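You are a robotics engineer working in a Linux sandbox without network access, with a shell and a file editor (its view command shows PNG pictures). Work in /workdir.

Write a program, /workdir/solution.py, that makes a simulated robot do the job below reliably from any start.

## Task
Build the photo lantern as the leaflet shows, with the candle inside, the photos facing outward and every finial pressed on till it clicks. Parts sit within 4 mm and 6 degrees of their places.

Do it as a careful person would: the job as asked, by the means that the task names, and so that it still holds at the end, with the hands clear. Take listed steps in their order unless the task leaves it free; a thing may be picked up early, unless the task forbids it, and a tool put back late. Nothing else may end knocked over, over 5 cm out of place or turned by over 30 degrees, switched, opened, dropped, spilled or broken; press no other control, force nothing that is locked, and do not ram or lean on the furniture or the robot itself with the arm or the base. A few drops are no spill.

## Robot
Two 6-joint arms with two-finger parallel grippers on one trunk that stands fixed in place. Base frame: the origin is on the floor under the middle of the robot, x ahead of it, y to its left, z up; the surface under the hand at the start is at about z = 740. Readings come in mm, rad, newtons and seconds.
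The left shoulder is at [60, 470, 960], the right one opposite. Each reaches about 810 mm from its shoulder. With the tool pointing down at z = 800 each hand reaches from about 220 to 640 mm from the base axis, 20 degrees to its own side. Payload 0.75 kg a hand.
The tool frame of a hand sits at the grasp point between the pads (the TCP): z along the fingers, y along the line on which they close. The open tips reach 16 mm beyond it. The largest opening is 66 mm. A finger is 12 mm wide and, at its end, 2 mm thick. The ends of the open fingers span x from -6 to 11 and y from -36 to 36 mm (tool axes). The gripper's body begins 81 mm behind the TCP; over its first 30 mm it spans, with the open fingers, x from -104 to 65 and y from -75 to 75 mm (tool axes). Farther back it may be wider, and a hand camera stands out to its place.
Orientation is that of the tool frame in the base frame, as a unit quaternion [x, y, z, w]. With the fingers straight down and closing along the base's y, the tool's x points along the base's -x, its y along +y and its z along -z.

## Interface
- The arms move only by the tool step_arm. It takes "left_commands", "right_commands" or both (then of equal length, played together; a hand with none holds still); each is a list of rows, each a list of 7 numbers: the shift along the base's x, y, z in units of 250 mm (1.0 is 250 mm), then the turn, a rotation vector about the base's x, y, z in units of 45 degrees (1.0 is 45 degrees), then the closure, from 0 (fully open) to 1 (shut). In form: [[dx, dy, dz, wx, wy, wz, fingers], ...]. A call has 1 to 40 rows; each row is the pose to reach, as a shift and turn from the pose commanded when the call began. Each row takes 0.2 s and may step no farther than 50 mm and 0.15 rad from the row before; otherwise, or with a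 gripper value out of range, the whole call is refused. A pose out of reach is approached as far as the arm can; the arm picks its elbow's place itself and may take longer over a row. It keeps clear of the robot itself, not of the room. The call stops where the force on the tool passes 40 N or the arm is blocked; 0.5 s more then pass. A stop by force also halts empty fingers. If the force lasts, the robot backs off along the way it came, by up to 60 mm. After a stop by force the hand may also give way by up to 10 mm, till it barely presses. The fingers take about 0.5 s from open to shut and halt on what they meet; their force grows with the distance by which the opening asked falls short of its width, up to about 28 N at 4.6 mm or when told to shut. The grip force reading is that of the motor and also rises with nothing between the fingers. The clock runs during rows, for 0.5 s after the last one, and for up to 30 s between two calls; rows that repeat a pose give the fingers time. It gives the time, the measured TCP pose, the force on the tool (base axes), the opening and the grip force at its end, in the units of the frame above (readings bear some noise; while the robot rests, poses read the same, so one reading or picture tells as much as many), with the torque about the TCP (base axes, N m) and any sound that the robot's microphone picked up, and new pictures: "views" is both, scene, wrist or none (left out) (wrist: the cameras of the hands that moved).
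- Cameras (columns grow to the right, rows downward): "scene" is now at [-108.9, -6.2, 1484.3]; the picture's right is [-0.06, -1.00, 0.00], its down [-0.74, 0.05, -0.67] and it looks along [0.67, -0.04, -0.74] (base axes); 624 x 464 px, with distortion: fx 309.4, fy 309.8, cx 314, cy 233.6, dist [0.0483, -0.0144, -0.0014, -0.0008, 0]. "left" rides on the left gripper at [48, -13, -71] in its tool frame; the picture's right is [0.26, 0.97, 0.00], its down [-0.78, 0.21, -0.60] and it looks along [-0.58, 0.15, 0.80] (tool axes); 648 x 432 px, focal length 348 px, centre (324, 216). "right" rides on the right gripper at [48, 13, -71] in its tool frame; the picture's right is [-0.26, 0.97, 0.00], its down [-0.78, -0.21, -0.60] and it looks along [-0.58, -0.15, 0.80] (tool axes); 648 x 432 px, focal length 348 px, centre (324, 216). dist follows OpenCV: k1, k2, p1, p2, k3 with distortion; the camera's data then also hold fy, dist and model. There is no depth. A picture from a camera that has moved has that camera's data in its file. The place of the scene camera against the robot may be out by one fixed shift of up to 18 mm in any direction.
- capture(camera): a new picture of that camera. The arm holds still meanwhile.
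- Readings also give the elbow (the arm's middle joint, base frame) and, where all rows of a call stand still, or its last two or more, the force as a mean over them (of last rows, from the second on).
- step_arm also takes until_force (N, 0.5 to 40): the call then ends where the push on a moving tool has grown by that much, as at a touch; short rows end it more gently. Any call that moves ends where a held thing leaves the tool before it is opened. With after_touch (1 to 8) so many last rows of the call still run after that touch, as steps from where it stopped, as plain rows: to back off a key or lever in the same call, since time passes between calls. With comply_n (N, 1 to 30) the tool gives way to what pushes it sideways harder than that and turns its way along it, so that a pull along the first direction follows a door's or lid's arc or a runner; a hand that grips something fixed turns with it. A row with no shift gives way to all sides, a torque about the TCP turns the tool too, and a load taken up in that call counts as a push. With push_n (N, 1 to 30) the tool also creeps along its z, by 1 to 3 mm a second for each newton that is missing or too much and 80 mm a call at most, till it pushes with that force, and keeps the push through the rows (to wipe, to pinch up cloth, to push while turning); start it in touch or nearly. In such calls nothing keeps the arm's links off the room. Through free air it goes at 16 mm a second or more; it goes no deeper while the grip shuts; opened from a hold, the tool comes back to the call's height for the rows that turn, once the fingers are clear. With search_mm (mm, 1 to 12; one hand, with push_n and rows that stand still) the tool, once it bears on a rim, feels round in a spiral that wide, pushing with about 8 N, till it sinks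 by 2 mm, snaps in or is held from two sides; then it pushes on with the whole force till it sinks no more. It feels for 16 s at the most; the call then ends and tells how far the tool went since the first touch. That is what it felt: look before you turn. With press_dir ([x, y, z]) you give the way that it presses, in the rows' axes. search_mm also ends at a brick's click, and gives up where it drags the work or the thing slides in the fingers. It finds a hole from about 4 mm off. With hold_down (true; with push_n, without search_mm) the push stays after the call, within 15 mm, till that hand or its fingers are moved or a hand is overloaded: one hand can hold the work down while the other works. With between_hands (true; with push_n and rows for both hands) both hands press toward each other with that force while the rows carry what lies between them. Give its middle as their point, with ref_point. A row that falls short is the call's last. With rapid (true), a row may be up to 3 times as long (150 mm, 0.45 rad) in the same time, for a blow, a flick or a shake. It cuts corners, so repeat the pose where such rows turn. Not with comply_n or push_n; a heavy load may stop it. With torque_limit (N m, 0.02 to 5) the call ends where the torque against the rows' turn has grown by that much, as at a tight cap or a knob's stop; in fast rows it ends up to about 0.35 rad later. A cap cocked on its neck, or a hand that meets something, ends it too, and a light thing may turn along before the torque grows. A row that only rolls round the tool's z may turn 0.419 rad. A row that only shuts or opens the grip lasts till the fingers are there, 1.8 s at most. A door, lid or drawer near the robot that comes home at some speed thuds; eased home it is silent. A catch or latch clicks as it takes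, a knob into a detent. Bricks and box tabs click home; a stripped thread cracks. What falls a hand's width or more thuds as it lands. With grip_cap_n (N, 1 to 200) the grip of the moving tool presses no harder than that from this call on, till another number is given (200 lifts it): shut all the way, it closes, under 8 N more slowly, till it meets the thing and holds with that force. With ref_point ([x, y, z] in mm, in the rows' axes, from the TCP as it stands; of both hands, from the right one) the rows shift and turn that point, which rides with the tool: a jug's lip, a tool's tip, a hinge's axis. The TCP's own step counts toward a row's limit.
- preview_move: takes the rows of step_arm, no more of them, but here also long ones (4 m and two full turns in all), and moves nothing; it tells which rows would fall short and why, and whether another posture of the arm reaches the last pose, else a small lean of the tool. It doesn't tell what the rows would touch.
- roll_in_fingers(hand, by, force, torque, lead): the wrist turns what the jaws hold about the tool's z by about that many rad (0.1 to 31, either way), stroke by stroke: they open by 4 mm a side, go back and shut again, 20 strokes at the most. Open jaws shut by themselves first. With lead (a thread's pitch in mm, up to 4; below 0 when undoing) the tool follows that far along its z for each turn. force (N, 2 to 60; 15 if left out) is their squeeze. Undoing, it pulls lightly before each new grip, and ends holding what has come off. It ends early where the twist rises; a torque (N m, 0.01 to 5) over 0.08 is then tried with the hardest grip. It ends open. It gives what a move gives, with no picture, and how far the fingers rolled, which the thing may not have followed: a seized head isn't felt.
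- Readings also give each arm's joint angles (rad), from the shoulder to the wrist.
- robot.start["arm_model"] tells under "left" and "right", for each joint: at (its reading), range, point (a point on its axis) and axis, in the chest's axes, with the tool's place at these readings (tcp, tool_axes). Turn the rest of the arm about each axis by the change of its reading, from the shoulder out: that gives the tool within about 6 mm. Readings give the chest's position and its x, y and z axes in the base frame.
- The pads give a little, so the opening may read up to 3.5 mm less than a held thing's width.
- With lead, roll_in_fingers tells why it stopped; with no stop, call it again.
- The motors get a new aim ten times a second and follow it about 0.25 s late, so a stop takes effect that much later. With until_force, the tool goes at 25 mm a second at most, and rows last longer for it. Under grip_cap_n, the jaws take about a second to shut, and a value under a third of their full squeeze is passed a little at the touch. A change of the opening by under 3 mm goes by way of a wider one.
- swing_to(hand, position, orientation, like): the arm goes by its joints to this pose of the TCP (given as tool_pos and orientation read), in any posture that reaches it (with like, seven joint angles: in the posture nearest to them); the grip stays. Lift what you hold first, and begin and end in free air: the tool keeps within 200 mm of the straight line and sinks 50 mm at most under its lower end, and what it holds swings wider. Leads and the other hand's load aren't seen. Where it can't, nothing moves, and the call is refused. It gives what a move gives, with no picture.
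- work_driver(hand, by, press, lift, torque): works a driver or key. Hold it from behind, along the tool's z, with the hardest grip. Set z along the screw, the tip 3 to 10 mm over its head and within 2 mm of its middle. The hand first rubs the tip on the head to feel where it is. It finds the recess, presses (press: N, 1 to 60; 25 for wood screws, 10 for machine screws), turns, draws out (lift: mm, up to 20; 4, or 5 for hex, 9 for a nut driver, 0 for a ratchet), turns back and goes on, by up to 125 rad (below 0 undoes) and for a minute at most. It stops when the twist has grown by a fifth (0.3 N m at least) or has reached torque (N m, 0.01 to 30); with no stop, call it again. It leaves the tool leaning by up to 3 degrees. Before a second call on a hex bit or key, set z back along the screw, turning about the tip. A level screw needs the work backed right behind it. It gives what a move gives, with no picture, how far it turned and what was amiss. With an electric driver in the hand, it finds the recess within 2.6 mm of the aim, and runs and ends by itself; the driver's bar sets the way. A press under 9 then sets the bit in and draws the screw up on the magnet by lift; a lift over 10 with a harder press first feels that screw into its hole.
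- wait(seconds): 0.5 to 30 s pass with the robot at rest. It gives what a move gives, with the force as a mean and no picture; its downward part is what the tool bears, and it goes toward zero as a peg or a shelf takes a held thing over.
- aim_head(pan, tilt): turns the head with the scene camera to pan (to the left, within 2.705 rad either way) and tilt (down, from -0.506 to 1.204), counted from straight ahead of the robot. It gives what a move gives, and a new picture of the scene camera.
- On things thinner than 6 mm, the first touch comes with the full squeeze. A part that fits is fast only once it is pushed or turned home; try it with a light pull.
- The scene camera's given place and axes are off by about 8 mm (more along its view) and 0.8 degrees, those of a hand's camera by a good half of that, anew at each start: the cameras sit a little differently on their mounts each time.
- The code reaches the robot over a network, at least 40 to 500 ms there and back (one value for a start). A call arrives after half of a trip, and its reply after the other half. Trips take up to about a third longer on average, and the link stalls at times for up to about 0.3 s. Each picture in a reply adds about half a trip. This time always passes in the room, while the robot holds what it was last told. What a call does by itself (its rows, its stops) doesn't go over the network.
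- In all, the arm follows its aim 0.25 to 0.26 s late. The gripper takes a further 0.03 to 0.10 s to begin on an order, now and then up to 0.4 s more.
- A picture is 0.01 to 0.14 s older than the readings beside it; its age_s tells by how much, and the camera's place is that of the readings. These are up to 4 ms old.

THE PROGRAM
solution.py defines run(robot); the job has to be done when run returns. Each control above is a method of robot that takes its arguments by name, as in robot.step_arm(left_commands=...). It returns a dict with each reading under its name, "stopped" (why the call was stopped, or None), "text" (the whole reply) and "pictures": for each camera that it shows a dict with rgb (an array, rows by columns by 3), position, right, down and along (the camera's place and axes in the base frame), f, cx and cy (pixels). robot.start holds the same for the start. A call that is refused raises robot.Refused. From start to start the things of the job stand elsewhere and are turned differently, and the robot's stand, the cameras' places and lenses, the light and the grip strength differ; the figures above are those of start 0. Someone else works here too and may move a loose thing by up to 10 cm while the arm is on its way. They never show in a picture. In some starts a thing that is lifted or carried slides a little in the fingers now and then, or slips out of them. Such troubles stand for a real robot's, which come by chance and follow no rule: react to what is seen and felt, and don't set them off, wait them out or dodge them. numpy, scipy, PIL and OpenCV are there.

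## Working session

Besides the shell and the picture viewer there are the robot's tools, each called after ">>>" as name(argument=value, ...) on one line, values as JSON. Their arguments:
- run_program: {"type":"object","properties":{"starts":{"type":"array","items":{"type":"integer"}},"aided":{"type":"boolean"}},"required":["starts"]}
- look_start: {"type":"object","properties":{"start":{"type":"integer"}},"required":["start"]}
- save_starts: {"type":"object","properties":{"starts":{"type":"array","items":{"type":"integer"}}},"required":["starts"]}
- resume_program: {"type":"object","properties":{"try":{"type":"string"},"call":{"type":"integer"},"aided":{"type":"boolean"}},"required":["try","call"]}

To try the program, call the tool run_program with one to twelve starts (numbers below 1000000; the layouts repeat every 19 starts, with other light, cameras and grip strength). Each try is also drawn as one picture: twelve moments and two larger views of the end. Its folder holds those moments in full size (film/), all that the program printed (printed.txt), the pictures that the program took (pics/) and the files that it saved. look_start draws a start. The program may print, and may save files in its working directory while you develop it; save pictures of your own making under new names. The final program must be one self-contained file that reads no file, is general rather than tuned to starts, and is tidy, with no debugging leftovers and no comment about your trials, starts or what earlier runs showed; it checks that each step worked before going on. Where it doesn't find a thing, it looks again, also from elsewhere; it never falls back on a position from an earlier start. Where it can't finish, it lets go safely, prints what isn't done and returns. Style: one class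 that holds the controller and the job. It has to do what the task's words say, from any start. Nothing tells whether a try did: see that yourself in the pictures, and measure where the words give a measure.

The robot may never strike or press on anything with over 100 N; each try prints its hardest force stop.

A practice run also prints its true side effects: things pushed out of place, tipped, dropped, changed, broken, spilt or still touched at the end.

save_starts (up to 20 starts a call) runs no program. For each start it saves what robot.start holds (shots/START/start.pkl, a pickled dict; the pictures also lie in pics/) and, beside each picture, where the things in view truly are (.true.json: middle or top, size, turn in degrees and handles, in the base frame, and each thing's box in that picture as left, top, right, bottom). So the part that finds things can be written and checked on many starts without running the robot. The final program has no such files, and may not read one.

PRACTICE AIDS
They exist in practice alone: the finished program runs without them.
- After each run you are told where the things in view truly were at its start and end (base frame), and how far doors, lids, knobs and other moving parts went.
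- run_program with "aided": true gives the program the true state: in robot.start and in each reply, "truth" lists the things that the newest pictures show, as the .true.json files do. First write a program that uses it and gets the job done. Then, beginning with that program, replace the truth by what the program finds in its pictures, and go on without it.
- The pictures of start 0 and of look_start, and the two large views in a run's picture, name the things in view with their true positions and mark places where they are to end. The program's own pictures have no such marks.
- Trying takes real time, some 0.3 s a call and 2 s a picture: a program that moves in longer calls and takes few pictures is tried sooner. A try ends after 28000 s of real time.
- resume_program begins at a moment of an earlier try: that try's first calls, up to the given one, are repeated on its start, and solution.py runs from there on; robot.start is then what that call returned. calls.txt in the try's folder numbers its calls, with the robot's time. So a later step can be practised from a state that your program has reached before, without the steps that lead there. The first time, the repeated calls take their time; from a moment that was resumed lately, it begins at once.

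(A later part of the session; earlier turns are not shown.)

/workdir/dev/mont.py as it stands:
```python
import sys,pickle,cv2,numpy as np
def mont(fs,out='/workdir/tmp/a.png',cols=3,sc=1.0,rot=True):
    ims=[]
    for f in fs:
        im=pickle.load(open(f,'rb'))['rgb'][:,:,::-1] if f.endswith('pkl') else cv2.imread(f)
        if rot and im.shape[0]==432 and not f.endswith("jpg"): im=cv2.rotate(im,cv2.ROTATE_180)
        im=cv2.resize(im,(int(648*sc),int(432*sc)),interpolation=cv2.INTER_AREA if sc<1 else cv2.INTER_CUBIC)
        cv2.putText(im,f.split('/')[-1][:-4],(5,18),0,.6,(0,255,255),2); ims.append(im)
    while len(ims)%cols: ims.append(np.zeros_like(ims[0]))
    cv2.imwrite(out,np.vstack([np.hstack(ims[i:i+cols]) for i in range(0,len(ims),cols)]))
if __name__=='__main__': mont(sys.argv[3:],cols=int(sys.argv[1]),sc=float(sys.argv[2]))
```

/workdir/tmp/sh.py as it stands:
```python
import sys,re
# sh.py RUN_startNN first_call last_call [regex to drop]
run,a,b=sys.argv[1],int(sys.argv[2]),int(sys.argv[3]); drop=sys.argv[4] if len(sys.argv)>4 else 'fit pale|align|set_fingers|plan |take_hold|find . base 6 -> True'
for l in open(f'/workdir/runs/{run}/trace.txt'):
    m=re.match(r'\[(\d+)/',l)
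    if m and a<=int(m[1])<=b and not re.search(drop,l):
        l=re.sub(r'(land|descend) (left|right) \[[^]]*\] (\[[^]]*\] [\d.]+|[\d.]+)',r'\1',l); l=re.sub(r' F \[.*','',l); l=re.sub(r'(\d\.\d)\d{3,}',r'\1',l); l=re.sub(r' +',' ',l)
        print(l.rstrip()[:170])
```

>>> run_program(starts=[97,101,102,103,104,105,106,107,108,109,110,111], aided=true)

```text
start 97: the program ran to its end; ended at 1796 s after 840 calls; force stops 0; side effects: none; picture: runs/022_start97/film.png
truly, at the start (base frame, mm): lantern base middle [518.0, 11.0, 752.0], turned 0.0 degrees; lantern pillar middle [515.0, 426.0, 813.0], turned -97.0 degrees; lantern pillar middle [509.0, 382.0, 813.0], turned -97.0 degrees; lantern pillar middle [503.0, 339.0, 813.0], turned -97.0 degrees; lantern pillar middle [497.0, 295.0, 813.0], turned -97.0 degrees; lantern pillar middle [492.0, 251.0, 813.0], turned -97.0 degrees; lantern pillar middle [486.0, 208.0, 813.0], turned -97.0 degrees; battery candle middle [592.0, 309.0, 774.0], turned -75.0 degrees; lantern top middle [329.0, 273.0, 753.0], turned 0.0 degrees; blue photo slide middle [391.0, -237.0, 809.0], turned -88.0 degrees; orange photo slide middle [391.0, -147.0, 809.0], turned -88.0 degrees; green photo slide middle [469.0, -324.0, 809.0], turned -88.0 degrees; blue photo slide middle [466.0, -144.0, 809.0], turned -88.0 degrees; orange photo slide middle [394.0, -327.0, 809.0], turned -88.0 degrees; green photo slide middle [470.0, -234.0, 809.0], turned -88.0 degrees; gold finial middle [355.0, -68.0, 752.0], turned 177.0 degrees
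truly, at the end (base frame, mm): lantern base middle [348.0, 30.0, 752.0], turned 4.0 degrees; lantern pillar middle [394.0, -38.0, 813.0], turned -113.0 degrees; lantern pillar middle [312.0, -43.0, 813.0], turned -81.0 degrees; lantern pillar middle [267.0, 24.0, 813.0], turned -97.0 degrees; lantern pillar middle [302.0, 98.0, 812.0], turned -110.0 degrees; lantern top middle [348.0, 30.0, 877.0], turned 4.0 degrees; blue photo slide middle [283.0, 61.0, 821.0], turned -116.0 degrees; orange photo slide middle [289.0, -10.0, 821.0], turned -56.0 degrees; green photo slide middle [343.0, 101.0, 821.0], turned -176.0 degrees; blue photo slide middle [412.0, -1.0, 821.0], turned 64.0 degrees; orange photo slide middle [407.0, 70.0, 821.0], turned 124.0 degrees; green photo slide middle [353.0, -41.0, 821.0], turned 4.0 degrees; gold finial middle [384.0, 103.0, 883.0], turned 153.0 degrees; gold finial middle [302.0, 98.0, 883.0], turned 170.0 degrees; gold finial middle [429.0, 36.0, 883.0], turned -70.0 degrees; gold finial middle [394.0, -37.0, 883.0], turned 6.0 degrees
Trouble: the finial 3 is not where it was
The lantern is built.
[840/176] end real 1476 s, clock 1796.4

start 101: the program ran to its end; ended at 2012 s after 874 calls; force stops 0; side effects: none; picture: runs/022_start101/film.png
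truly, at the start (base frame, mm): lantern base middle [505.0, 38.0, 752.0], turned -119.0 degrees; lantern pillar middle [558.0, 452.0, 813.0], turned -94.0 degrees; lantern pillar middle [555.0, 408.0, 813.0], turned -94.0 degrees; lantern pillar middle [553.0, 364.0, 813.0], turned -94.0 degrees; lantern pillar middle [550.0, 320.0, 813.0], turned -94.0 degrees; lantern pillar middle [547.0, 276.0, 813.0], turned -94.0 degrees; lantern pillar middle [544.0, 232.0, 813.0], turned -94.0 degrees; battery candle middle [315.0, 216.0, 774.0], turned 97.0 degrees; lantern top middle [408.0, 422.0, 753.0], turned 89.0 degrees; blue photo slide middle [418.0, -257.0, 809.0], turned -89.0 degrees; orange photo slide middle [420.0, -167.0, 809.0], turned -89.0 degrees; green photo slide middle [495.0, -345.0, 809.0], turned -89.0 degrees; blue photo slide middle [495.0, -165.0, 809.0], turned -89.0 degrees; orange photo slide middle [420.0, -347.0, 809.0], turned -89.0 degrees; green photo slide middle [497.0, -255.0, 809.0], turned -89.0 degrees; gold finial middle [319.0, 68.0, 752.0], turned 167.0 degrees
truly, at the end (base frame, mm): lantern base middle [364.0, 21.0, 752.0], turned -115.0 degrees; lantern pillar middle [446.0, 28.0, 812.0], turned -119.0 degrees; lantern pillar middle [330.0, -54.0, 813.0], turned -125.0 degrees; lantern pillar middle [282.0, 13.0, 812.0], turned -96.0 degrees; lantern pillar middle [317.0, 87.0, 812.0], turned -110.0 degrees; lantern top middle [365.0, 20.0, 877.0], turned 65.0 degrees; blue photo slide middle [299.0, 50.0, 821.0], turned -115.0 degrees; orange photo slide middle [306.0, -21.0, 821.0], turned -54.0 degrees; green photo slide middle [358.0, 91.0, 821.0], turned -174.0 degrees; blue photo slide middle [430.0, -9.0,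 821.0], turned 66.0 degrees; orange photo slide middle [423.0, 62.0, 821.0], turned 125.0 degrees; green photo slide middle [371.0, -51.0, 821.0], turned 5.0 degrees; gold finial middle [446.0, 28.0, 882.0], turned -172.0 degrees; gold finial middle [399.0, 95.0, 882.0], turned 149.0 degrees; gold finial middle [330.0, -53.0, 883.0], turned -147.0 degrees; gold finial middle [283.0, 12.0, 883.0], turned 40.0 degrees
The lantern is built.
[874/177] end real 1668 s, clock 2011.9

start 102: the program ran to its end; ended at 1974 s after 866 calls; force stops 0; side effects: none; picture: runs/022_start102/film.png
truly, at the start (base frame, mm): lantern base middle [522.0, -64.0, 752.0], turned 176.0 degrees; lantern pillar middle [546.0, 343.0, 813.0], turned -88.0 degrees; lantern pillar middle [547.0, 299.0, 813.0], turned -88.0 degrees; lantern pillar middle [548.0, 255.0, 813.0], turned -88.0 degrees; lantern pillar middle [549.0, 211.0, 813.0], turned -88.0 degrees; lantern pillar middle [551.0, 167.0, 813.0], turned -88.0 degrees; lantern pillar middle [552.0, 123.0, 813.0], turned -88.0 degrees; battery candle middle [302.0, -115.0, 774.0], turned 160.0 degrees; lantern top middle [365.0, 277.0, 753.0], turned 166.0 degrees; blue photo slide middle [437.0, -345.0, 809.0], turned -90.0 degrees; orange photo slide middle [442.0, -255.0, 809.0], turned -90.0 degrees; green photo slide middle [512.0, -435.0, 809.0], turned -90.0 degrees; blue photo slide middle [517.0, -255.0, 809.0], turned -90.0 degrees; orange photo slide middle [437.0, -435.0, 809.0], turned -90.0 degrees; green photo slide middle [517.0, -345.0, 809.0], turned -90.0 degrees; gold finial middle [380.0, -552.0, 752.0], turned 133.0 degrees
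truly, at the end (base frame, mm): lantern base middle [361.0, 5.0, 752.0], turned 175.0 degrees; lantern pillar middle [396.0, -69.0, 812.0], turned -99.0 degrees; lantern pillar middle [314.0, -62.0, 812.0], turned -91.0 degrees; lantern pillar middle [279.0, 12.0, 812.0], turned -83.0 degrees; lantern pillar middle [326.0, 79.0, 812.0], turned -99.0 degrees; lantern top middle [361.0, 5.0, 877.0], turned 115.0 degrees; blue photo slide middle [296.0, -26.0, 821.0], turned -65.0 degrees; orange photo slide middle [355.0, -66.0, 821.0], turned -5.0 degrees; green photo slide middle [302.0, 46.0, 821.0], turned -125.0 degrees; blue photo slide middle [425.0, 35.0, 821.0], turned 115.0 degrees; orange photo slide middle [367.0, 77.0, 821.0], turned 176.0 degrees; green photo slide middle [420.0, -35.0, 821.0], turned 55.0 degrees; gold finial middle [314.0, -62.0, 882.0], turned 85.0 degrees; gold finial middle [407.0, 72.0, 883.0], turned 36.0 degrees; gold finial middle [442.0, -2.0, 883.0], turned 168.0 degrees; gold finial middle [396.0, -69.0, 882.0], turned -19.0 degrees
The lantern is built.
[866/172] end real 1647 s, clock 1974.0

start 103: the program ran to its end; ended at 1749 s after 780 calls; force stops 0; side effects: none; picture: runs/022_start103/film.png
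truly, at the start (base frame, mm): lantern base middle [375.0, 106.0, 752.0], turned 180.0 degrees; lantern pillar middle [586.0, 490.0, 813.0], turned -84.0 degrees; lantern pillar middle [591.0, 446.0, 813.0], turned -84.0 degrees; lantern pillar middle [595.0, 403.0, 813.0], turned -84.0 degrees; lantern pillar middle [599.0, 359.0, 813.0], turned -84.0 degrees; lantern pillar middle [603.0, 315.0, 813.0], turned -84.0 degrees; lantern pillar middle [608.0, 271.0, 813.0], turned -84.0 degrees; battery candle middle [542.0, 113.0, 774.0], turned 119.0 degrees; lantern top middle [392.0, 335.0, 753.0], turned -90.0 degrees; blue photo slide middle [510.0, -207.0, 809.0], turned -91.0 degrees; orange photo slide middle [516.0, -117.0, 809.0], turned -91.0 degrees; green photo slide middle [583.0, -298.0, 809.0], turned -91.0 degrees; blue photo slide middle [591.0, -118.0, 809.0], turned -91.0 degrees; orange photo slide middle [508.0, -296.0, 809.0], turned -91.0 degrees; green photo slide middle [589.0, -208.0, 809.0], turned -91.0 degrees; gold finial middle [338.0, -154.0, 752.0], turned 5.0 degrees
truly, at the end (base frame, mm): lantern base middle [365.0, 22.0, 752.0], turned -171.0 degrees; lantern pillar middle [336.0, -54.0, 813.0], turned -121.0 degrees; lantern pillar middle [285.0, 10.0, 813.0], turned -93.0 degrees; lantern pillar middle [314.0, 87.0, 813.0], turned -109.0 degrees; lantern top middle [366.0, 23.0, 877.0], turned -111.0 degrees; blue photo slide middle [299.0, 49.0, 821.0], turned -111.0 degrees; orange photo slide middle [310.0, -22.0, 821.0], turned -51.0 degrees; green photo slide middle [355.0, 93.0, 821.0], turned -171.0 degrees; blue photo slide middle [431.0, -3.0, 821.0], turned 69.0 degrees; orange photo slide middle [421.0,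 67.0, 821.0], turned 129.0 degrees; green photo slide middle [376.0, -47.0, 821.0], turned 9.0 degrees; gold finial middle [336.0, -54.0, 883.0], turned -48.0 degrees; gold finial middle [286.0, 11.0, 883.0], turned 85.0 degrees; gold finial middle [416.0, -42.0, 882.0], turned 55.0 degrees; gold finial middle [395.0, 98.0, 882.0], turned 149.0 degrees; gold finial middle [447.0, 36.0, 882.0], turned -167.0 degrees
Trouble: the finial 3 is not where it was
The lantern is built.
[780/158] end real 1475 s, clock 1748.5

start 104: the program ran to its end; ended at 1857 s after 849 calls; force stops 0; side effects: none; picture: runs/022_start104/film.png
truly, at the start (base frame, mm): lantern base middle [548.0, -6.0, 752.0], turned -28.0 degrees; lantern pillar middle [590.0, 378.0, 813.0], turned -83.0 degrees; lantern pillar middle [595.0, 335.0, 813.0], turned -83.0 degrees; lantern pillar middle [601.0, 291.0, 813.0], turned -83.0 degrees; lantern pillar middle [606.0, 247.0, 813.0], turned -83.0 degrees; lantern pillar middle [612.0, 204.0, 813.0], turned -83.0 degrees; lantern pillar middle [618.0, 160.0, 813.0], turned -83.0 degrees; battery candle middle [331.0, -42.0, 774.0], turned -155.0 degrees; lantern top middle [400.0, 401.0, 753.0], turned -170.0 degrees; blue photo slide middle [437.0, -295.0, 809.0], turned -90.0 degrees; orange photo slide middle [442.0, -205.0, 809.0], turned -90.0 degrees; green photo slide middle [512.0, -385.0, 809.0], turned -90.0 degrees; blue photo slide middle [517.0, -205.0, 809.0], turned -90.0 degrees; orange photo slide middle [437.0, -385.0, 809.0], turned -90.0 degrees; green photo slide middle [517.0, -295.0, 809.0], turned -90.0 degrees; gold finial middle [373.0, 88.0, 752.0], turned 145.0 degrees
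truly, at the end (base frame, mm): lantern base middle [363.0, 20.0, 752.0], turned -23.0 degrees; lantern pillar middle [298.0, -30.0, 812.0], turned -86.0 degrees; lantern pillar middle [352.0, 101.0, 813.0], turned -95.0 degrees; lantern pillar middle [287.0, 52.0, 813.0], turned -101.0 degrees; lantern top middle [363.0, 20.0, 877.0], turned 157.0 degrees; blue photo slide middle [292.0, 11.0, 821.0], turned -83.0 degrees; orange photo slide middle [336.0, -45.0, 821.0], turned -23.0 degrees; green photo slide middle [320.0, 76.0, 821.0], turned -143.0 degrees; blue photo slide middle [433.0, 28.0, 821.0], turned 97.0 degrees; orange photo slide middle [391.0, 85.0, 821.0], turned 157.0 degrees; green photo slide middle [406.0, -36.0, 821.0], turned 37.0 degrees; gold finial middle [428.0, 69.0, 883.0], turned -174.0 degrees; gold finial middle [439.0, -12.0, 883.0], turned -174.0 degrees; gold finial middle [298.0, -31.0, 882.0], turned 42.0 degrees; gold finial middle [287.0, 52.0, 883.0], turned 11.0 degrees; gold finial middle [374.0, -62.0, 882.0], turned 135.0 degrees
The lantern is built.
[849/172] end real 1444 s, clock 1856.9

start 105: the program ran to its end; ended at 2181 s after 940 calls; force stops 0; side effects: none; picture: runs/022_start105/film.png
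truly, at the start (base frame, mm): lantern base middle [377.0, -22.0, 752.0], turned -168.0 degrees; lantern pillar middle [592.0, 315.0, 813.0], turned -100.0 degrees; lantern pillar middle [585.0, 272.0, 813.0], turned -100.0 degrees; lantern pillar middle [578.0, 228.0, 813.0], turned -100.0 degrees; lantern pillar middle [571.0, 185.0, 813.0], turned -100.0 degrees; lantern pillar middle [563.0, 141.0, 813.0], turned -100.0 degrees; lantern pillar middle [556.0, 98.0, 813.0], turned -100.0 degrees; battery candle middle [401.0, -218.0, 774.0], turned -114.0 degrees; lantern top middle [388.0, 232.0, 753.0], turned -113.0 degrees; blue photo slide middle [456.0, -408.0, 809.0], turned -89.0 degrees; orange photo slide middle [459.0, -318.0, 809.0], turned -89.0 degrees; green photo slide middle [532.0, -497.0, 809.0], turned -89.0 degrees; blue photo slide middle [534.0, -317.0, 809.0], turned -89.0 degrees; orange photo slide middle [457.0, -498.0, 809.0], turned -89.0 degrees; green photo slide middle [535.0, -407.0, 809.0], turned -89.0 degrees; gold finial middle [354.0, -376.0, 752.0], turned 144.0 degrees
truly, at the end (base frame, mm): lantern base middle [359.0, -1.0, 752.0], turned -168.0 degrees; lantern pillar middle [334.0, -79.0, 813.0], turned -119.0 degrees; lantern pillar middle [440.0, 16.0, 812.0], turned -89.0 degrees; lantern pillar middle [279.0, -18.0, 813.0], turned -89.0 degrees; lantern pillar middle [305.0, 60.0, 813.0], turned -126.0 degrees; lantern top middle [360.0, -1.0, 877.0], turned -108.0 degrees; blue photo slide middle [292.0, 21.0, 821.0], turned -108.0 degrees; orange photo slide middle [306.0, -49.0, 821.0], turned -48.0 degrees; green photo slide middle [344.0, 69.0, 821.0], turned -168.0 degrees; blue photo slide middle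 [428.0, -23.0, 821.0], turned 72.0 degrees; orange photo slide middle [412.0, 47.0, 821.0], turned 132.0 degrees; green photo slide middle [374.0, -71.0, 821.0], turned 12.0 degrees; gold finial middle [440.0, 16.0, 882.0], turned -7.0 degrees; gold finial middle [385.0, 77.0, 882.0], turned -18.0 degrees; gold finial middle [305.0, 61.0, 883.0], turned 69.0 degrees; gold finial middle [414.0, -62.0, 882.0], turned -83.0 degrees
Trouble: the next part can't be brought to its place
The lantern is built.
[940/192] end real 1668 s, clock 2180.5

start 106: the program ran to its end; ended at 2364 s after 939 calls; force stops 0; side effects: none; picture: runs/022_start106/film.png
truly, at the start (base frame, mm): lantern base middle [433.0, -59.0, 752.0], turned -95.0 degrees; lantern pillar middle [582.0, 355.0, 813.0], turned -88.0 degrees; lantern pillar middle [583.0, 311.0, 813.0], turned -88.0 degrees; lantern pillar middle [585.0, 267.0, 813.0], turned -88.0 degrees; lantern pillar middle [587.0, 223.0, 813.0], turned -88.0 degrees; lantern pillar middle [588.0, 179.0, 813.0], turned -88.0 degrees; lantern pillar middle [590.0, 135.0, 813.0], turned -88.0 degrees; battery candle middle [295.0, -107.0, 774.0], turned -77.0 degrees; lantern top middle [413.0, 342.0, 753.0], turned -88.0 degrees; blue photo slide middle [436.0, -356.0, 809.0], turned -87.0 degrees; orange photo slide middle [435.0, -266.0, 809.0], turned -87.0 degrees; green photo slide middle [516.0, -442.0, 809.0], turned -87.0 degrees; blue photo slide middle [510.0, -262.0, 809.0], turned -87.0 degrees; orange photo slide middle [441.0, -446.0, 809.0], turned -87.0 degrees; green photo slide middle [515.0, -352.0, 809.0], turned -87.0 degrees; gold finial middle [321.0, -524.0, 752.0], turned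 -29.0 degrees
truly, at the end (base frame, mm): lantern base middle [369.0, 13.0, 752.0], turned -97.0 degrees; lantern pillar middle [434.0, -36.0, 813.0], turned -115.0 degrees; lantern pillar middle [359.0, -68.0, 813.0], turned -109.0 degrees; lantern pillar middle [294.0, -20.0, 813.0], turned -100.0 degrees; lantern pillar middle [379.0, 94.0, 812.0], turned -61.0 degrees; lantern pillar middle [304.0, 62.0, 813.0], turned -115.0 degrees; lantern top middle [369.0, 13.0, 877.0], turned -97.0 degrees; blue photo slide middle [298.0, 22.0, 821.0], turned -97.0 degrees; orange photo slide middle [326.0, -44.0, 821.0], turned -37.0 degrees; green photo slide middle [341.0, 78.0, 821.0], turned -157.0 degrees; blue photo slide middle [440.0, 4.0, 821.0], turned 83.0 degrees; orange photo slide middle [412.0, 71.0, 821.0], turned 143.0 degrees; green photo slide middle [397.0, -53.0, 821.0], turned 24.0 degrees; gold finial middle [295.0, -20.0, 883.0], turned 99.0 degrees; gold finial middle [435.0, -36.0, 883.0], turned 68.0 degrees; gold finial middle [379.0, 94.0, 882.0], turned -19.0 degrees
The lantern is built.
[939/182] end real 1743 s, clock 2364.1

start 107: the program ran to its end; ended at 1950 s after 840 calls; force stops 0; side effects: none; picture: runs/022_start107/film.png
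truly, at the start (base frame, mm): lantern base middle [482.0, 14.0, 752.0], turned -90.0 degrees; lantern pillar middle [585.0, 372.0, 813.0], turned -84.0 degrees; lantern pillar middle [590.0, 328.0, 813.0], turned -84.0 degrees; lantern pillar middle [595.0, 284.0, 813.0], turned -84.0 degrees; lantern pillar middle [600.0, 240.0, 813.0], turned -84.0 degrees; lantern pillar middle [605.0, 197.0, 813.0], turned -84.0 degrees; lantern pillar middle [610.0, 153.0, 813.0], turned -84.0 degrees; battery candle middle [641.0, -30.0, 774.0], turned -25.0 degrees; lantern top middle [368.0, 397.0, 753.0], turned -145.0 degrees; blue photo slide middle [400.0, -279.0, 809.0], turned -92.0 degrees; orange photo slide middle [407.0, -189.0, 809.0], turned -92.0 degrees; green photo slide middle [472.0, -371.0, 809.0], turned -92.0 degrees; blue photo slide middle [482.0, -191.0, 809.0], turned -92.0 degrees; orange photo slide middle [397.0, -369.0, 809.0], turned -92.0 degrees; green photo slide middle [479.0, -281.0, 809.0], turned -92.0 degrees; gold finial middle [432.0, 152.0, 752.0], turned 159.0 degrees
truly, at the end (base frame, mm): lantern base middle [367.0, 5.0, 752.0], turned -89.0 degrees; lantern pillar middle [439.0, -34.0, 813.0], turned -84.0 degrees; lantern pillar middle [368.0, -77.0, 813.0], turned -98.0 degrees; lantern pillar middle [297.0, -37.0, 813.0], turned -92.0 degrees; lantern pillar middle [365.0, 87.0, 812.0], turned -100.0 degrees; lantern pillar middle [295.0, 45.0, 812.0], turned -130.0 degrees; lantern top middle [367.0, 5.0, 877.0], turned 151.0 degrees; blue photo slide middle [295.0, 4.0, 821.0], turned -88.0 degrees; orange photo slide middle [332.0, -58.0, 821.0], turned -29.0 degrees; green photo slide middle [330.0, 66.0, 821.0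], turned -149.0 degrees; blue photo slide middle [438.0, 6.0, 821.0], turned 91.0 degrees; orange photo slide middle [402.0, 68.0, 821.0], turned 151.0 degrees; green photo slide middle [404.0, -56.0, 821.0], turned 31.0 degrees; gold finial middle [437.0, 47.0, 882.0], turned -150.0 degrees; gold finial middle [297.0, -37.0, 883.0], turned -128.0 degrees; gold finial middle [368.0, -77.0, 883.0], turned -140.0 degrees
The lantern is built.
[840/178] end real 1506 s, clock 1949.4

start 108: the program ran to its end; ended at 2221 s after 967 calls; force stops 0; side effects: none; picture: runs/022_start108/film.png
truly, at the start (base frame, mm): lantern base middle [446.0, 71.0, 752.0], turned -2.0 degrees; lantern pillar middle [643.0, 397.0, 813.0], turned -98.0 degrees; lantern pillar middle [637.0, 353.0, 813.0], turned -98.0 degrees; lantern pillar middle [631.0, 310.0, 813.0], turned -98.0 degrees; lantern pillar middle [625.0, 266.0, 813.0], turned -98.0 degrees; lantern pillar middle [619.0, 223.0, 813.0], turned -98.0 degrees; lantern pillar middle [613.0, 179.0, 813.0], turned -98.0 degrees; battery candle middle [615.0, -1.0, 774.0], turned 54.0 degrees; lantern top middle [366.0, 470.0, 753.0], turned -19.0 degrees; blue photo slide middle [437.0, -195.0, 809.0], turned -90.0 degrees; orange photo slide middle [442.0, -105.0, 809.0], turned -90.0 degrees; green photo slide middle [512.0, -285.0, 809.0], turned -90.0 degrees; blue photo slide middle [517.0, -105.0, 809.0], turned -90.0 degrees; orange photo slide middle [437.0, -285.0, 809.0], turned -90.0 degrees; green photo slide middle [517.0, -195.0, 809.0], turned -90.0 degrees; gold finial middle [403.0, -396.0, 752.0], turned 1.0 degrees
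truly, at the end (base frame, mm): lantern base middle [370.0, 53.0, 752.0], turned 5.0 degrees; lantern pillar middle [335.0, -22.0, 812.0], turned -120.0 degrees; lantern pillar middle [289.0, 46.0, 813.0], turned -117.0 degrees; lantern pillar middle [324.0, 120.0, 812.0], turned -112.0 degrees; lantern top middle [370.0, 53.0, 877.0], turned -55.0 degrees; blue photo slide middle [306.0, 83.0, 821.0], turned -115.0 degrees; orange photo slide middle [313.0, 12.0, 821.0], turned -55.0 degrees; green photo slide middle [364.0, 124.0, 821.0], turned -175.0 degrees; blue photo slide middle [435.0, 22.0, 821.0], turned 65.0 degrees; orange photo slide middle [429.0, 93.0, 821.0], turned 125.0 degrees; green photo slide middle [376.0, -17.0, 821.0], turned 5.0 degrees; gold finial middle [417.0, -15.0, 882.0], turned -130.0 degrees; gold finial middle [405.0, 127.0, 882.0], turned 83.0 degrees; gold finial middle [289.0, 45.0, 883.0], turned -26.0 degrees; gold finial middle [335.0, -22.0, 882.0], turned -127.0 degrees; gold finial middle [324.0, 121.0, 882.0], turned -103.0 degrees
Trouble: the candle is not where it was
Trouble: the candle is not where it was
The lantern is built.
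[967/200] end real 1738 s, clock 2221.2

start 109: the program ran to its end; ended at 2246 s after 906 calls; force stops 0; side effects: none; picture: runs/022_start109/film.png
truly, at the start (base frame, mm): lantern base middle [497.0, 148.0, 752.0], turned 153.0 degrees; lantern pillar middle [589.0, 527.0, 813.0], turned -92.0 degrees; lantern pillar middle [588.0, 483.0, 813.0], turned -92.0 degrees; lantern pillar middle [586.0, 439.0, 813.0], turned -92.0 degrees; lantern pillar middle [585.0, 395.0, 813.0], turned -92.0 degrees; lantern pillar middle [583.0, 351.0, 813.0], turned -92.0 degrees; lantern pillar middle [582.0, 307.0, 813.0], turned -92.0 degrees; battery candle middle [299.0, 100.0, 774.0], turned 150.0 degrees; lantern top middle [360.0, 431.0, 753.0], turned -14.0 degrees; blue photo slide middle [387.0, -145.0, 809.0], turned -90.0 degrees; orange photo slide middle [392.0, -55.0, 809.0], turned -90.0 degrees; green photo slide middle [462.0, -235.0, 809.0], turned -90.0 degrees; blue photo slide middle [467.0, -55.0, 809.0], turned -90.0 degrees; orange photo slide middle [387.0, -235.0, 809.0], turned -90.0 degrees; green photo slide middle [467.0, -145.0, 809.0], turned -90.0 degrees; gold finial middle [504.0, -308.0, 752.0], turned -9.0 degrees
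truly, at the end (base frame, mm): lantern base middle [348.0, 115.0, 752.0], turned 153.0 degrees; lantern pillar middle [279.0, 71.0, 812.0], turned -157.0 degrees; lantern pillar middle [353.0, 33.0, 812.0], turned 150.0 degrees; lantern pillar middle [275.0, 152.0, 813.0], turned -128.0 degrees; lantern top middle [348.0, 115.0, 877.0], turned -27.0 degrees; blue photo slide middle [277.0, 112.0, 821.0], turned -87.0 degrees; orange photo slide middle [316.0, 53.0, 821.0], turned -27.0 degrees; green photo slide middle [309.0, 175.0, 821.0], turned -147.0 degrees; blue photo slide middle [419.0, 120.0, 821.0], turned 93.0 degrees; orange photo slide middle [381.0, 179.0, 821.0], turned 153.0 degrees; green photo slide middle [387.0, 57.0, 821.0], turned 33.0 degrees; gold finial middle [353.0, 33.0, 882.0], turned -83.0 degrees; gold finial middle [417.0, 160.0, 883.0], turned -59.0 degrees; gold finial middle [279.0, 71.0, 882.0], turned 51.0 degrees; gold finial middle [343.0, 197.0, 883.0], turned 17.0 degrees; gold finial middle [421.0, 78.0, 882.0], turned 50.0 degrees
The lantern is built.
[906/172] end real 1723 s, clock 2245.8

start 110: the program ran to its end; ended at 1796 s after 830 calls; force stops 0; side effects: none; picture: runs/022_start110/film.png
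truly, at the start (base frame, mm): lantern base middle [417.0, 92.0, 752.0], turned -173.0 degrees; lantern pillar middle [632.0, 476.0, 813.0], turned -112.0 degrees; lantern pillar middle [616.0, 435.0, 813.0], turned -112.0 degrees; lantern pillar middle [599.0, 394.0, 813.0], turned -112.0 degrees; lantern pillar middle [583.0, 353.0, 813.0], turned -112.0 degrees; lantern pillar middle [567.0, 313.0, 813.0], turned -112.0 degrees; lantern pillar middle [550.0, 272.0, 813.0], turned -112.0 degrees; battery candle middle [334.0, 252.0, 774.0], turned 54.0 degrees; lantern top middle [380.0, 414.0, 753.0], turned -82.0 degrees; blue photo slide middle [440.0, -246.0, 809.0], turned -87.0 degrees; orange photo slide middle [440.0, -156.0, 809.0], turned -87.0 degrees; green photo slide middle [520.0, -333.0, 809.0], turned -87.0 degrees; blue photo slide middle [515.0, -153.0, 809.0], turned -87.0 degrees; orange photo slide middle [445.0, -336.0, 809.0], turned -87.0 degrees; green photo slide middle [519.0, -242.0, 809.0], turned -87.0 degrees; gold finial middle [590.0, 45.0, 752.0], turned 99.0 degrees
truly, at the end (base frame, mm): lantern base middle [368.0, 16.0, 752.0], turned -172.0 degrees; lantern pillar middle [317.0, 81.0, 812.0], turned -153.0 degrees; lantern pillar middle [287.0, 5.0, 813.0], turned 154.0 degrees; lantern pillar middle [337.0, -60.0, 813.0], turned 170.0 degrees; lantern top middle [368.0, 16.0, 877.0], turned -112.0 degrees; blue photo slide middle [303.0, 43.0, 821.0], turned -112.0 degrees; orange photo slide middle [311.0, -27.0, 821.0], turned -53.0 degrees; green photo slide middle [358.0, 87.0, 821.0], turned -172.0 degrees; blue photo slide middle [435.0, -11.0, 821.0], turned 68.0 degrees; orange photo slide middle [424.0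, 60.0, 821.0], turned 128.0 degrees; green photo slide middle [378.0, -54.0, 821.0], turned 8.0 degrees; gold finial middle [450.0, 28.0, 882.0], turned 79.0 degrees; gold finial middle [418.0, -49.0, 882.0], turned -147.0 degrees; gold finial middle [337.0, -59.0, 883.0], turned 163.0 degrees; gold finial middle [317.0, 81.0, 882.0], turned 93.0 degrees; gold finial middle [287.0, 5.0, 883.0], turned -61.0 degrees
The lantern is built.
[830/166] end real 1454 s, clock 1796.2

start 111: the program ran to its end; ended at 1957 s after 789 calls; force stops 0; side effects: none; picture: runs/022_start111/film.png
truly, at the start (base frame, mm): lantern base middle [425.0, 100.0, 752.0], turned -91.0 degrees; lantern pillar middle [594.0, 443.0, 813.0], turned -96.0 degrees; lantern pillar middle [589.0, 399.0, 813.0], turned -96.0 degrees; lantern pillar middle [585.0, 356.0, 813.0], turned -96.0 degrees; lantern pillar middle [580.0, 312.0, 813.0], turned -96.0 degrees; lantern pillar middle [576.0, 268.0, 813.0], turned -96.0 degrees; lantern pillar middle [571.0, 224.0, 813.0], turned -96.0 degrees; battery candle middle [624.0, 79.0, 774.0], turned -88.0 degrees; lantern top middle [394.0, 430.0, 753.0], turned 158.0 degrees; blue photo slide middle [360.0, -198.0, 809.0], turned -89.0 degrees; orange photo slide middle [362.0, -108.0, 809.0], turned -89.0 degrees; green photo slide middle [436.0, -286.0, 809.0], turned -89.0 degrees; blue photo slide middle [437.0, -106.0, 809.0], turned -89.0 degrees; orange photo slide middle [361.0, -288.0, 809.0], turned -89.0 degrees; green photo slide middle [439.0, -196.0, 809.0], turned -89.0 degrees; gold finial middle [636.0, -93.0, 752.0], turned -103.0 degrees
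truly, at the end (base frame, mm): lantern base middle [363.0, 65.0, 752.0], turned -86.0 degrees; lantern pillar middle [369.0, -16.0, 813.0], turned -142.0 degrees; lantern pillar middle [431.0, 111.0, 812.0], turned -65.0 degrees; lantern pillar middle [295.0, 20.0, 812.0], turned -88.0 degrees; lantern pillar middle [357.0, 147.0, 812.0], turned -74.0 degrees; lantern pillar middle [289.0, 101.0, 812.0], turned -105.0 degrees; lantern top middle [363.0, 66.0, 877.0], turned 154.0 degrees; blue photo slide middle [293.0, 60.0, 821.0], turned -86.0 degrees; orange photo slide middle [332.0, 2.0, 821.0], turned -27.0 degrees; green photo slide middle [323.0, 124.0, 821.0], turned -147.0 degrees; blue photo slide middle [434.0, 71.0, 821.0], turned 94.0 degrees; orange photo slide middle [394.0, 130.0, 821.0], turned 154.0 degrees; green photo slide middle [403.0, 6.0, 821.0], turned 34.0 degrees; gold finial middle [295.0, 20.0, 883.0], turned -97.0 degrees; gold finial middle [436.0, 29.0, 882.0], turned 84.0 degrees; gold finial middle [356.0, 147.0, 882.0], turned -116.0 degrees
Trouble: the top slipped out of the fingers
The lantern is built.
[789/165] end real 1580 s, clock 1956.4
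```

```bash
cd /workdir; for n in 105 108 111; do echo "== $n"; grep -n -B7 -A3 "TROUBLE" runs/022_start$n/trace.txt | grep -v "set_fingers\|align" | sed -E 's/ F \[.*//; s/array//g; s/np.float64//g; s/ +/ /g' | cut -c1-170; done
```

```text
== 105
782-[448/93] glide left [344.3 -5.8 943.1] 14 -> [ 0.4 1.5 -1.3 0.4 -0.2 -0. ]
783-[449/94] fit pale share 0.95 n 161 [ 0.2 0.5 -1. 0.1 -0.1 1. ] at [346.9 -2.6 863.5]
784-[449/94] fit pale share 0.94 n 161 [ 0.2 0.6 -1. 0.1 -0.1 1. ] at [346.9 -2.5 863.5]
785-[449/94] find . top 12 -> True
786-[449/94] plan . slide 1 . [337.6 68. 756.8] . 125.7 -> None
787-[449/94] plan . slide 2 . [403.3 40.9 756.8] . 125.7 -> None
788:[449/94] TROUBLE RuntimeError("the next part can't be brought to its place") ['set_slide', 'fetch']
789-[449/94] STEP recover clock 1089.8 real 778
790-[449/94] recover
791-[452/94] travel left [ 300. 470. 1080.] -> [-0. 0.8 0.8 0.4 0.2 -0. ]
== 108
437-[247/60] plan . candle . [440. 295. 740.] . -> ('left', (6.73), 'tilt 52', ([-0.7, 1.1, 0.9, -0.3, 0.3, 0.4]), ([-0.2, 1. , 1.2, -0.5, 1.7, 2.6]))
438-[247/60] pick candle . 30
439-[247/60] take_hold candle .
441-[249/60] travel left [617.3 1.2 826.5] -> [ 0.4 -1. -1.4 -0.1 0.2 0.1]
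442-[250/61] fit white share 0.49 n 47 [ 0.1 0.2 0.1 0. -0. 0. ] at [629.3 -6.5 740.1]
443-[250/61] find . candle 10 -> False
444:[250/61] TROUBLE RuntimeError('the candle is not where it was') ['set_candle', 'put_aside', 'pick', 'take_hold']
445-[250/61] STEP recover clock 625.5 real 449
446-[250/61] recover
447-[253/61] travel left [ 300. 470. 1080.] -> [ 0.5 0.4 1.2 0.2 0.1 -0.3]
--
468-[261/64] plan . candle . [440. 295. 740.] . -> ('left', (6.73), 'tilt 52', ([-0.7, 1.1, 0.9, -0.3, 0.3, 0.4]), ([-0.2, 1. , 1.2, -0.5, 1.7, 2.6]))
469-[261/64] pick candle . 30
470-[261/64] take_hold candle .
472-[263/64] travel left [617.2 1. 826.5] -> [-1.2 -1.5 -3.3 0.2 0.4 -0.1]
473-[264/65] fit white share 0.37 n 32 [-0. 0.5 0.1 0. -0. -0. ] at [629.1 -6.5 740.1]
474-[264/65] find . candle 10 -> False
475:[264/65] TROUBLE RuntimeError('the candle is not where it was') ['set_candle', 'put_aside', 'pick', 'take_hold']
476-[264/65] STEP recover clock 664.0 real 473
477-[264/65] recover
478-[267/65] travel left [ 300. 470. 1080.] -> [-0.3 0.1 1.9 0.5 -0. -0.4]
== 111
542-[305/71] fit pale share 1.00 n 177 [ 2.1 5.4 0.6 0. -0.2 -0.3] at [402. 426.8 740.6]
543-[305/71] find . top 10 -> True
544-[306/71] glide left [404.2 425.8 766.6] 14 -> [ 0.2 0. -0.7 -0. 0.1 0.1]
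547-[309/71] !! step_arm stopped in row 8 (left hand): the held thing left the tool; the commanded pose is now the measured one {'stopped in row 8 (left hand)': 'the held
549:[310/71] TROUBLE RuntimeError('the top slipped out of the fingers') ['set_top', 'fetch', 'pick', 'glide', '_drive', 'drive', 'command', 'lose']
550-[310/71] STEP recover clock 811.1 real 623
551-[310/71] recover
552-[312/71] travel left [ 300. 470. 1080.] -> [ 1.4 0.9 2.4 0.3 -0.4 -0.1]
```

```bash
cd /workdir && python3 tmp/sh.py 022_start105 425 460 'fit pale|align|set_fingers|land|descend|glide|travel' | cut -c1-170 | head -40; python3 tmp/sh.py 022_start108 236 285 'fit pale|align|set_fingers|land|descend|glide|survey' | cut -c1-150; python3 dev/mont.py 2 1 runs/022_start108/v061.jpg runs/022_start108/v065.jpg
```

```text
[426/91] fit orange share 0.93 n 83 [ 0.5 -0.4 -2.1 -0.1 -0.1 0.5] at [284.2 24.5 764.7]
[426/91] lower_slide right -> [0.8 1. 9. 0.4 0. 0.3] short -6.7
[429/91] feel_for right [ 41. -0.6 129.9] [283.6 25.6 762.5] . . 4 2 3 0 -> True
[430/91] push_home right [283.6 25.6 755.8] 0 -> False 0.3 0
[430/91] let_go right
[433/91] check_slide slide 1
[434/92] fit orange share 0.97 n 67 [-0.2 -1.7 1.1 -0.4 0. 0.9] at [283.4 23.8 756.9]
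[434/92] note_seat slide 1 [283.4 23.8 756.9] . -> [ 1.7 0.5 1.1 0.2 -0.4 0.9]
[434/92] STEP set_slide clock 1053.1 real 747
[434/92] set_slide
[434/92] turn_lantern 4.2
[434/92] take_hold top .
[438/93] find . top 10 -> True
[445/93] press 2.5 [ 0.8 -1. -4.9 -0. -0.6 -0.7]
[449/94] find . top 12 -> True
[449/94] plan . slide 1 . [337.6 68. 756.8] . 125.7 -> None
[449/94] plan . slide 2 . [403.3 40.9 756.8] . 125.7 -> None
[449/94] TROUBLE RuntimeError("the next part can't be brought to its place") ['set_slide', 'fetch']
[449/94] STEP recover clock 1089.8 real 778
[449/94] recover
[453/95] survey -> [('base', 'pale', [347.0, -2.0]), ('top', 'pale', [347.0, -3.0]), ('candle', 'white', [347.0, -2.0]), ('leaflet', 'white', [670.0, -61.0]), ('pillar ra
[453/95] locate left top
[456/96] find . top 36 -> True
[457/97] find . top 6 -> True
[457/97] fit orange share 0.72 n 49 [ 0.2 -0.2 4.5 0.5 0.8 0.6] at [338.6 67.6 760.5]
[457/97] note_seat slide 1 [338.6 67.6 760.5] . -> [-0.2 0.2 4.5 -0.6 -0.8 0.6]
[457/97] inspect left slide 1 -> False [ 0.2 -0.2 4.5 0.5 0.8 0.6] 4.5
[457/97] locate left top
[460/98] find . top 36 -> True
[239/58] find . base 6 -> True
[239/58] fit brown share 0.97 n 94 [-0.4 0.5 -0.1 0.1 -0. -0. ] at [331.9 120.1 744.6]
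[239/58] note_seat pillar 6 [331.9 120.1 744.6] . -> [-0.3 0.5 -0.1 0.1 -0. -0. ]
[239/58] inspect left pillar 6 -> True [-0.4 0.5 -0.1 0.1 -0. -0. ] -0.1
[239/58] STEP set_candle clock 594.0 real 430
[239/58] set_candle
[239/58] search candle
[239/58] plan . candle . [376. 50.2 758.5] . 25.0 -> None
[239/58] locate right candle
[240/58] travel left [ 300. 470. 1080.] -> [-0.3 -0.3 0. -0.2 0.1 -0.1]
[242/58] travel right [556.7 -45.3 863. ] -> [ 1. -0.1 -0.3 0.2 -0.1 0.2]
[243/59] fit white share 0.97 n 100 [-1. -1.1 0.5 0. -0. 0. ] at [620.9 0.2 740.5]
[243/59] find . candle 36 -> True
[243/59] plan . candle . [376. 50.2 758.5] . 25.0 -> None
[243/59] put_aside candle . .
[243/59] plan . candle . . . 25.0 -> ('left', np.float64(5.62), 'tilt 45', array([-0.7, 1.2, 0.7, -0.1, 0.5, 0.2]), False)
[243/59] locate left candle
[244/59] travel right [ 300. -470. 1080.] -> [-0.8 0.8 -0.2 0.2 0.1 0. ]
[246/59] travel left [530.3 55.5 888.3] -> [-0.2 1.1 -0.8 0. -0.3 0.1]
[247/60] fit white share 0.98 n 85 [-1.7 1.1 0.6 -0. -0. 0. ] at [621.2 -2.7 740.6]
[247/60] find . candle 36 -> True
[247/60] plan . candle . . . 25.0 -> ('left', np.float64(5.35), 'tilt 52', array([-0.7, 1.1, 0.9, -0.3, 0.3, 0.4]), False)
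[247/60] plan . candle . [440. 295. 740.] . -> ('left', np.float64(6.73), 'tilt 52', array([-0.7, 1.1, 0.9, -0.3, 0.3, 0.4]), array([-0.2, 1. , 1.2, -
[247/60] pick candle . 30
[247/60] take_hold candle .
[249/60] travel left [617.3 1.2 826.5] -> [ 0.4 -1. -1.4 -0.1 0.2 0.1]
[250/61] fit white share 0.49 n 47 [ 0.1 0.2 0.1 0. -0. 0. ] at [629.3 -6.5 740.1]
[250/61] find . candle 10 -> False
[250/61] TROUBLE RuntimeError('the candle is not where it was') ['set_candle', 'put_aside', 'pick', 'take_hold']
[250/61] STEP recover clock 625.5 real 449
[250/61] recover
[253/61] travel left [ 300. 470. 1080.] -> [ 0.5 0.4 1.2 0.2 0.1 -0.3]
[254/62] STEP set_candle clock 634.3 real 457
[254/62] set_candle
[254/62] search candle
[254/62] plan . candle . [376. 50.2 758.5] . 25.0 -> None
[254/62] locate right candle
[256/62] travel right [559.7 -47. 863.5] -> [-0.6 0. -2.6 0.1 0.1 0.3]
[257/63] fit white share 0.98 n 102 [-0.5 -1.2 0.3 0. -0. -0. ] at [620.7 0.1 740.3]
[257/63] find . candle 36 -> True
[257/63] plan . candle . [376. 50.2 758.5] . 25.0 -> None
[257/63] put_aside candle . .
[257/63] plan . candle . . . 25.0 -> ('left', np.float64(5.59), 'tilt 45', array([-0.7, 1.2, 0.7, -0.1, 0.5, 0.2]), False)
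[257/63] locate left candle
[258/63] travel right [ 300. -470. 1080.] -> [-0.5 1.1 0.7 0.1 0.2 -0.1]
[260/63] travel left [530.2 55.4 888.1] -> [ 0.2 0.9 -0.1 -0.4 -0. -0.1]
[261/64] fit white share 0.98 n 85 [-1.6 1. 0.8 -0. -0. -0. ] at [621.2 -2.9 740.8]
[261/64] find . candle 36 -> True
[261/64] plan . candle . . . 25.0 -> ('left', np.float64(5.35), 'tilt 52', array([-0.7, 1.1, 0.9, -0.3, 0.3, 0.4]), False)
[261/64] plan . candle . [440. 295. 740.] . -> ('left', np.float64(6.73), 'tilt 52', array([-0.7, 1.1, 0.9, -0.3, 0.3, 0.4]), array([-0.2, 1. , 1.2, -
[261/64] pick candle . 30
[261/64] take_hold candle .
[263/64] travel left [617.2 1. 826.5] -> [-1.2 -1.5 -3.3 0.2 0.4 -0.1]
[264/65] fit white share 0.37 n 32 [-0. 0.5 0.1 0. -0. -0. ] at [629.1 -6.5 740.1]
[264/65] find . candle 10 -> False
[264/65] TROUBLE RuntimeError('the candle is not where it was') ['set_candle', 'put_aside', 'pick', 'take_hold']
[264/65] STEP recover clock 664.0 real 473
[264/65] recover
[267/65] travel left [ 300. 470. 1080.] -> [-0.3 0.1 1.9 0.5 -0. -0.4]
[268/66] STEP set_candle clock 672.9 real 481
[268/66] set_candle
[268/66] search candle
[268/66] plan . candle . [376. 50.2 758.5] . 25.0 -> None
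[268/66] locate right candle
[270/66] travel right [559.6 -47.2 863.7] -> [ 0.9 1.5 0.1 0.1 -0.4 0.3]
[271/67] fit white share 0.98 n 101 [-0.2 -1. 0.3 0. -0. -0. ] at [621. 0.1 740.3]
[271/67] find . candle 36 -> True
[271/67] plan . candle . [376. 50.2 758.5] . 25.0 -> None
[271/67] put_aside candle . .
[271/67] plan . candle . . . 25.0 -> ('left', np.float64(5.66), 'tilt 45', array([-0.7, 1.2, 0.7, -0.1, 0.5, 0.2]), False)
[271/67] locate left candle
[272/67] travel right [ 300. -470. 1080.] -> [-1. -1.4 1.1 0.1 0.2 -0.3]
[274/67] travel left [530.4 55.4 888.1] -> [ 1.4 0.8 -0. -0.3 -0.2 0.1]
[275/68] fit white share 0.98 n 85 [-1.8 1.3 0.4 -0. -0. -0. ] at [621.2 -2.6 740.4]
[275/68] find . candle 36 -> True
[275/68] plan . candle . . . 25.0 -> ('left', np.float64(5.36), 'tilt 52', array([-0.7, 1.1, 0.9, -0.3, 0.3, 0.4]), False)
[275/68] plan . candle . [440. 295. 740.] . -> ('left', np.float64(6.73), 'tilt 52', array([-0.7, 1.1, 0.9, -0.3, 0.3, 0.4]), array([-0.2, 1. , 1.2, -
[275/68] pick candle . 30
[275/68] take_hold candle .
[277/68] travel left [617.3 1.3 826.5] -> [-0.3 -0.7 0.5 -0.1 0.1 0.1]
[278/69] fit white share 0.61 n 51 [-1.2 0.9 1.8 0. -0. 0. ] at [620. -1.8 741.8]
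[278/69] find . candle 10 -> True
```

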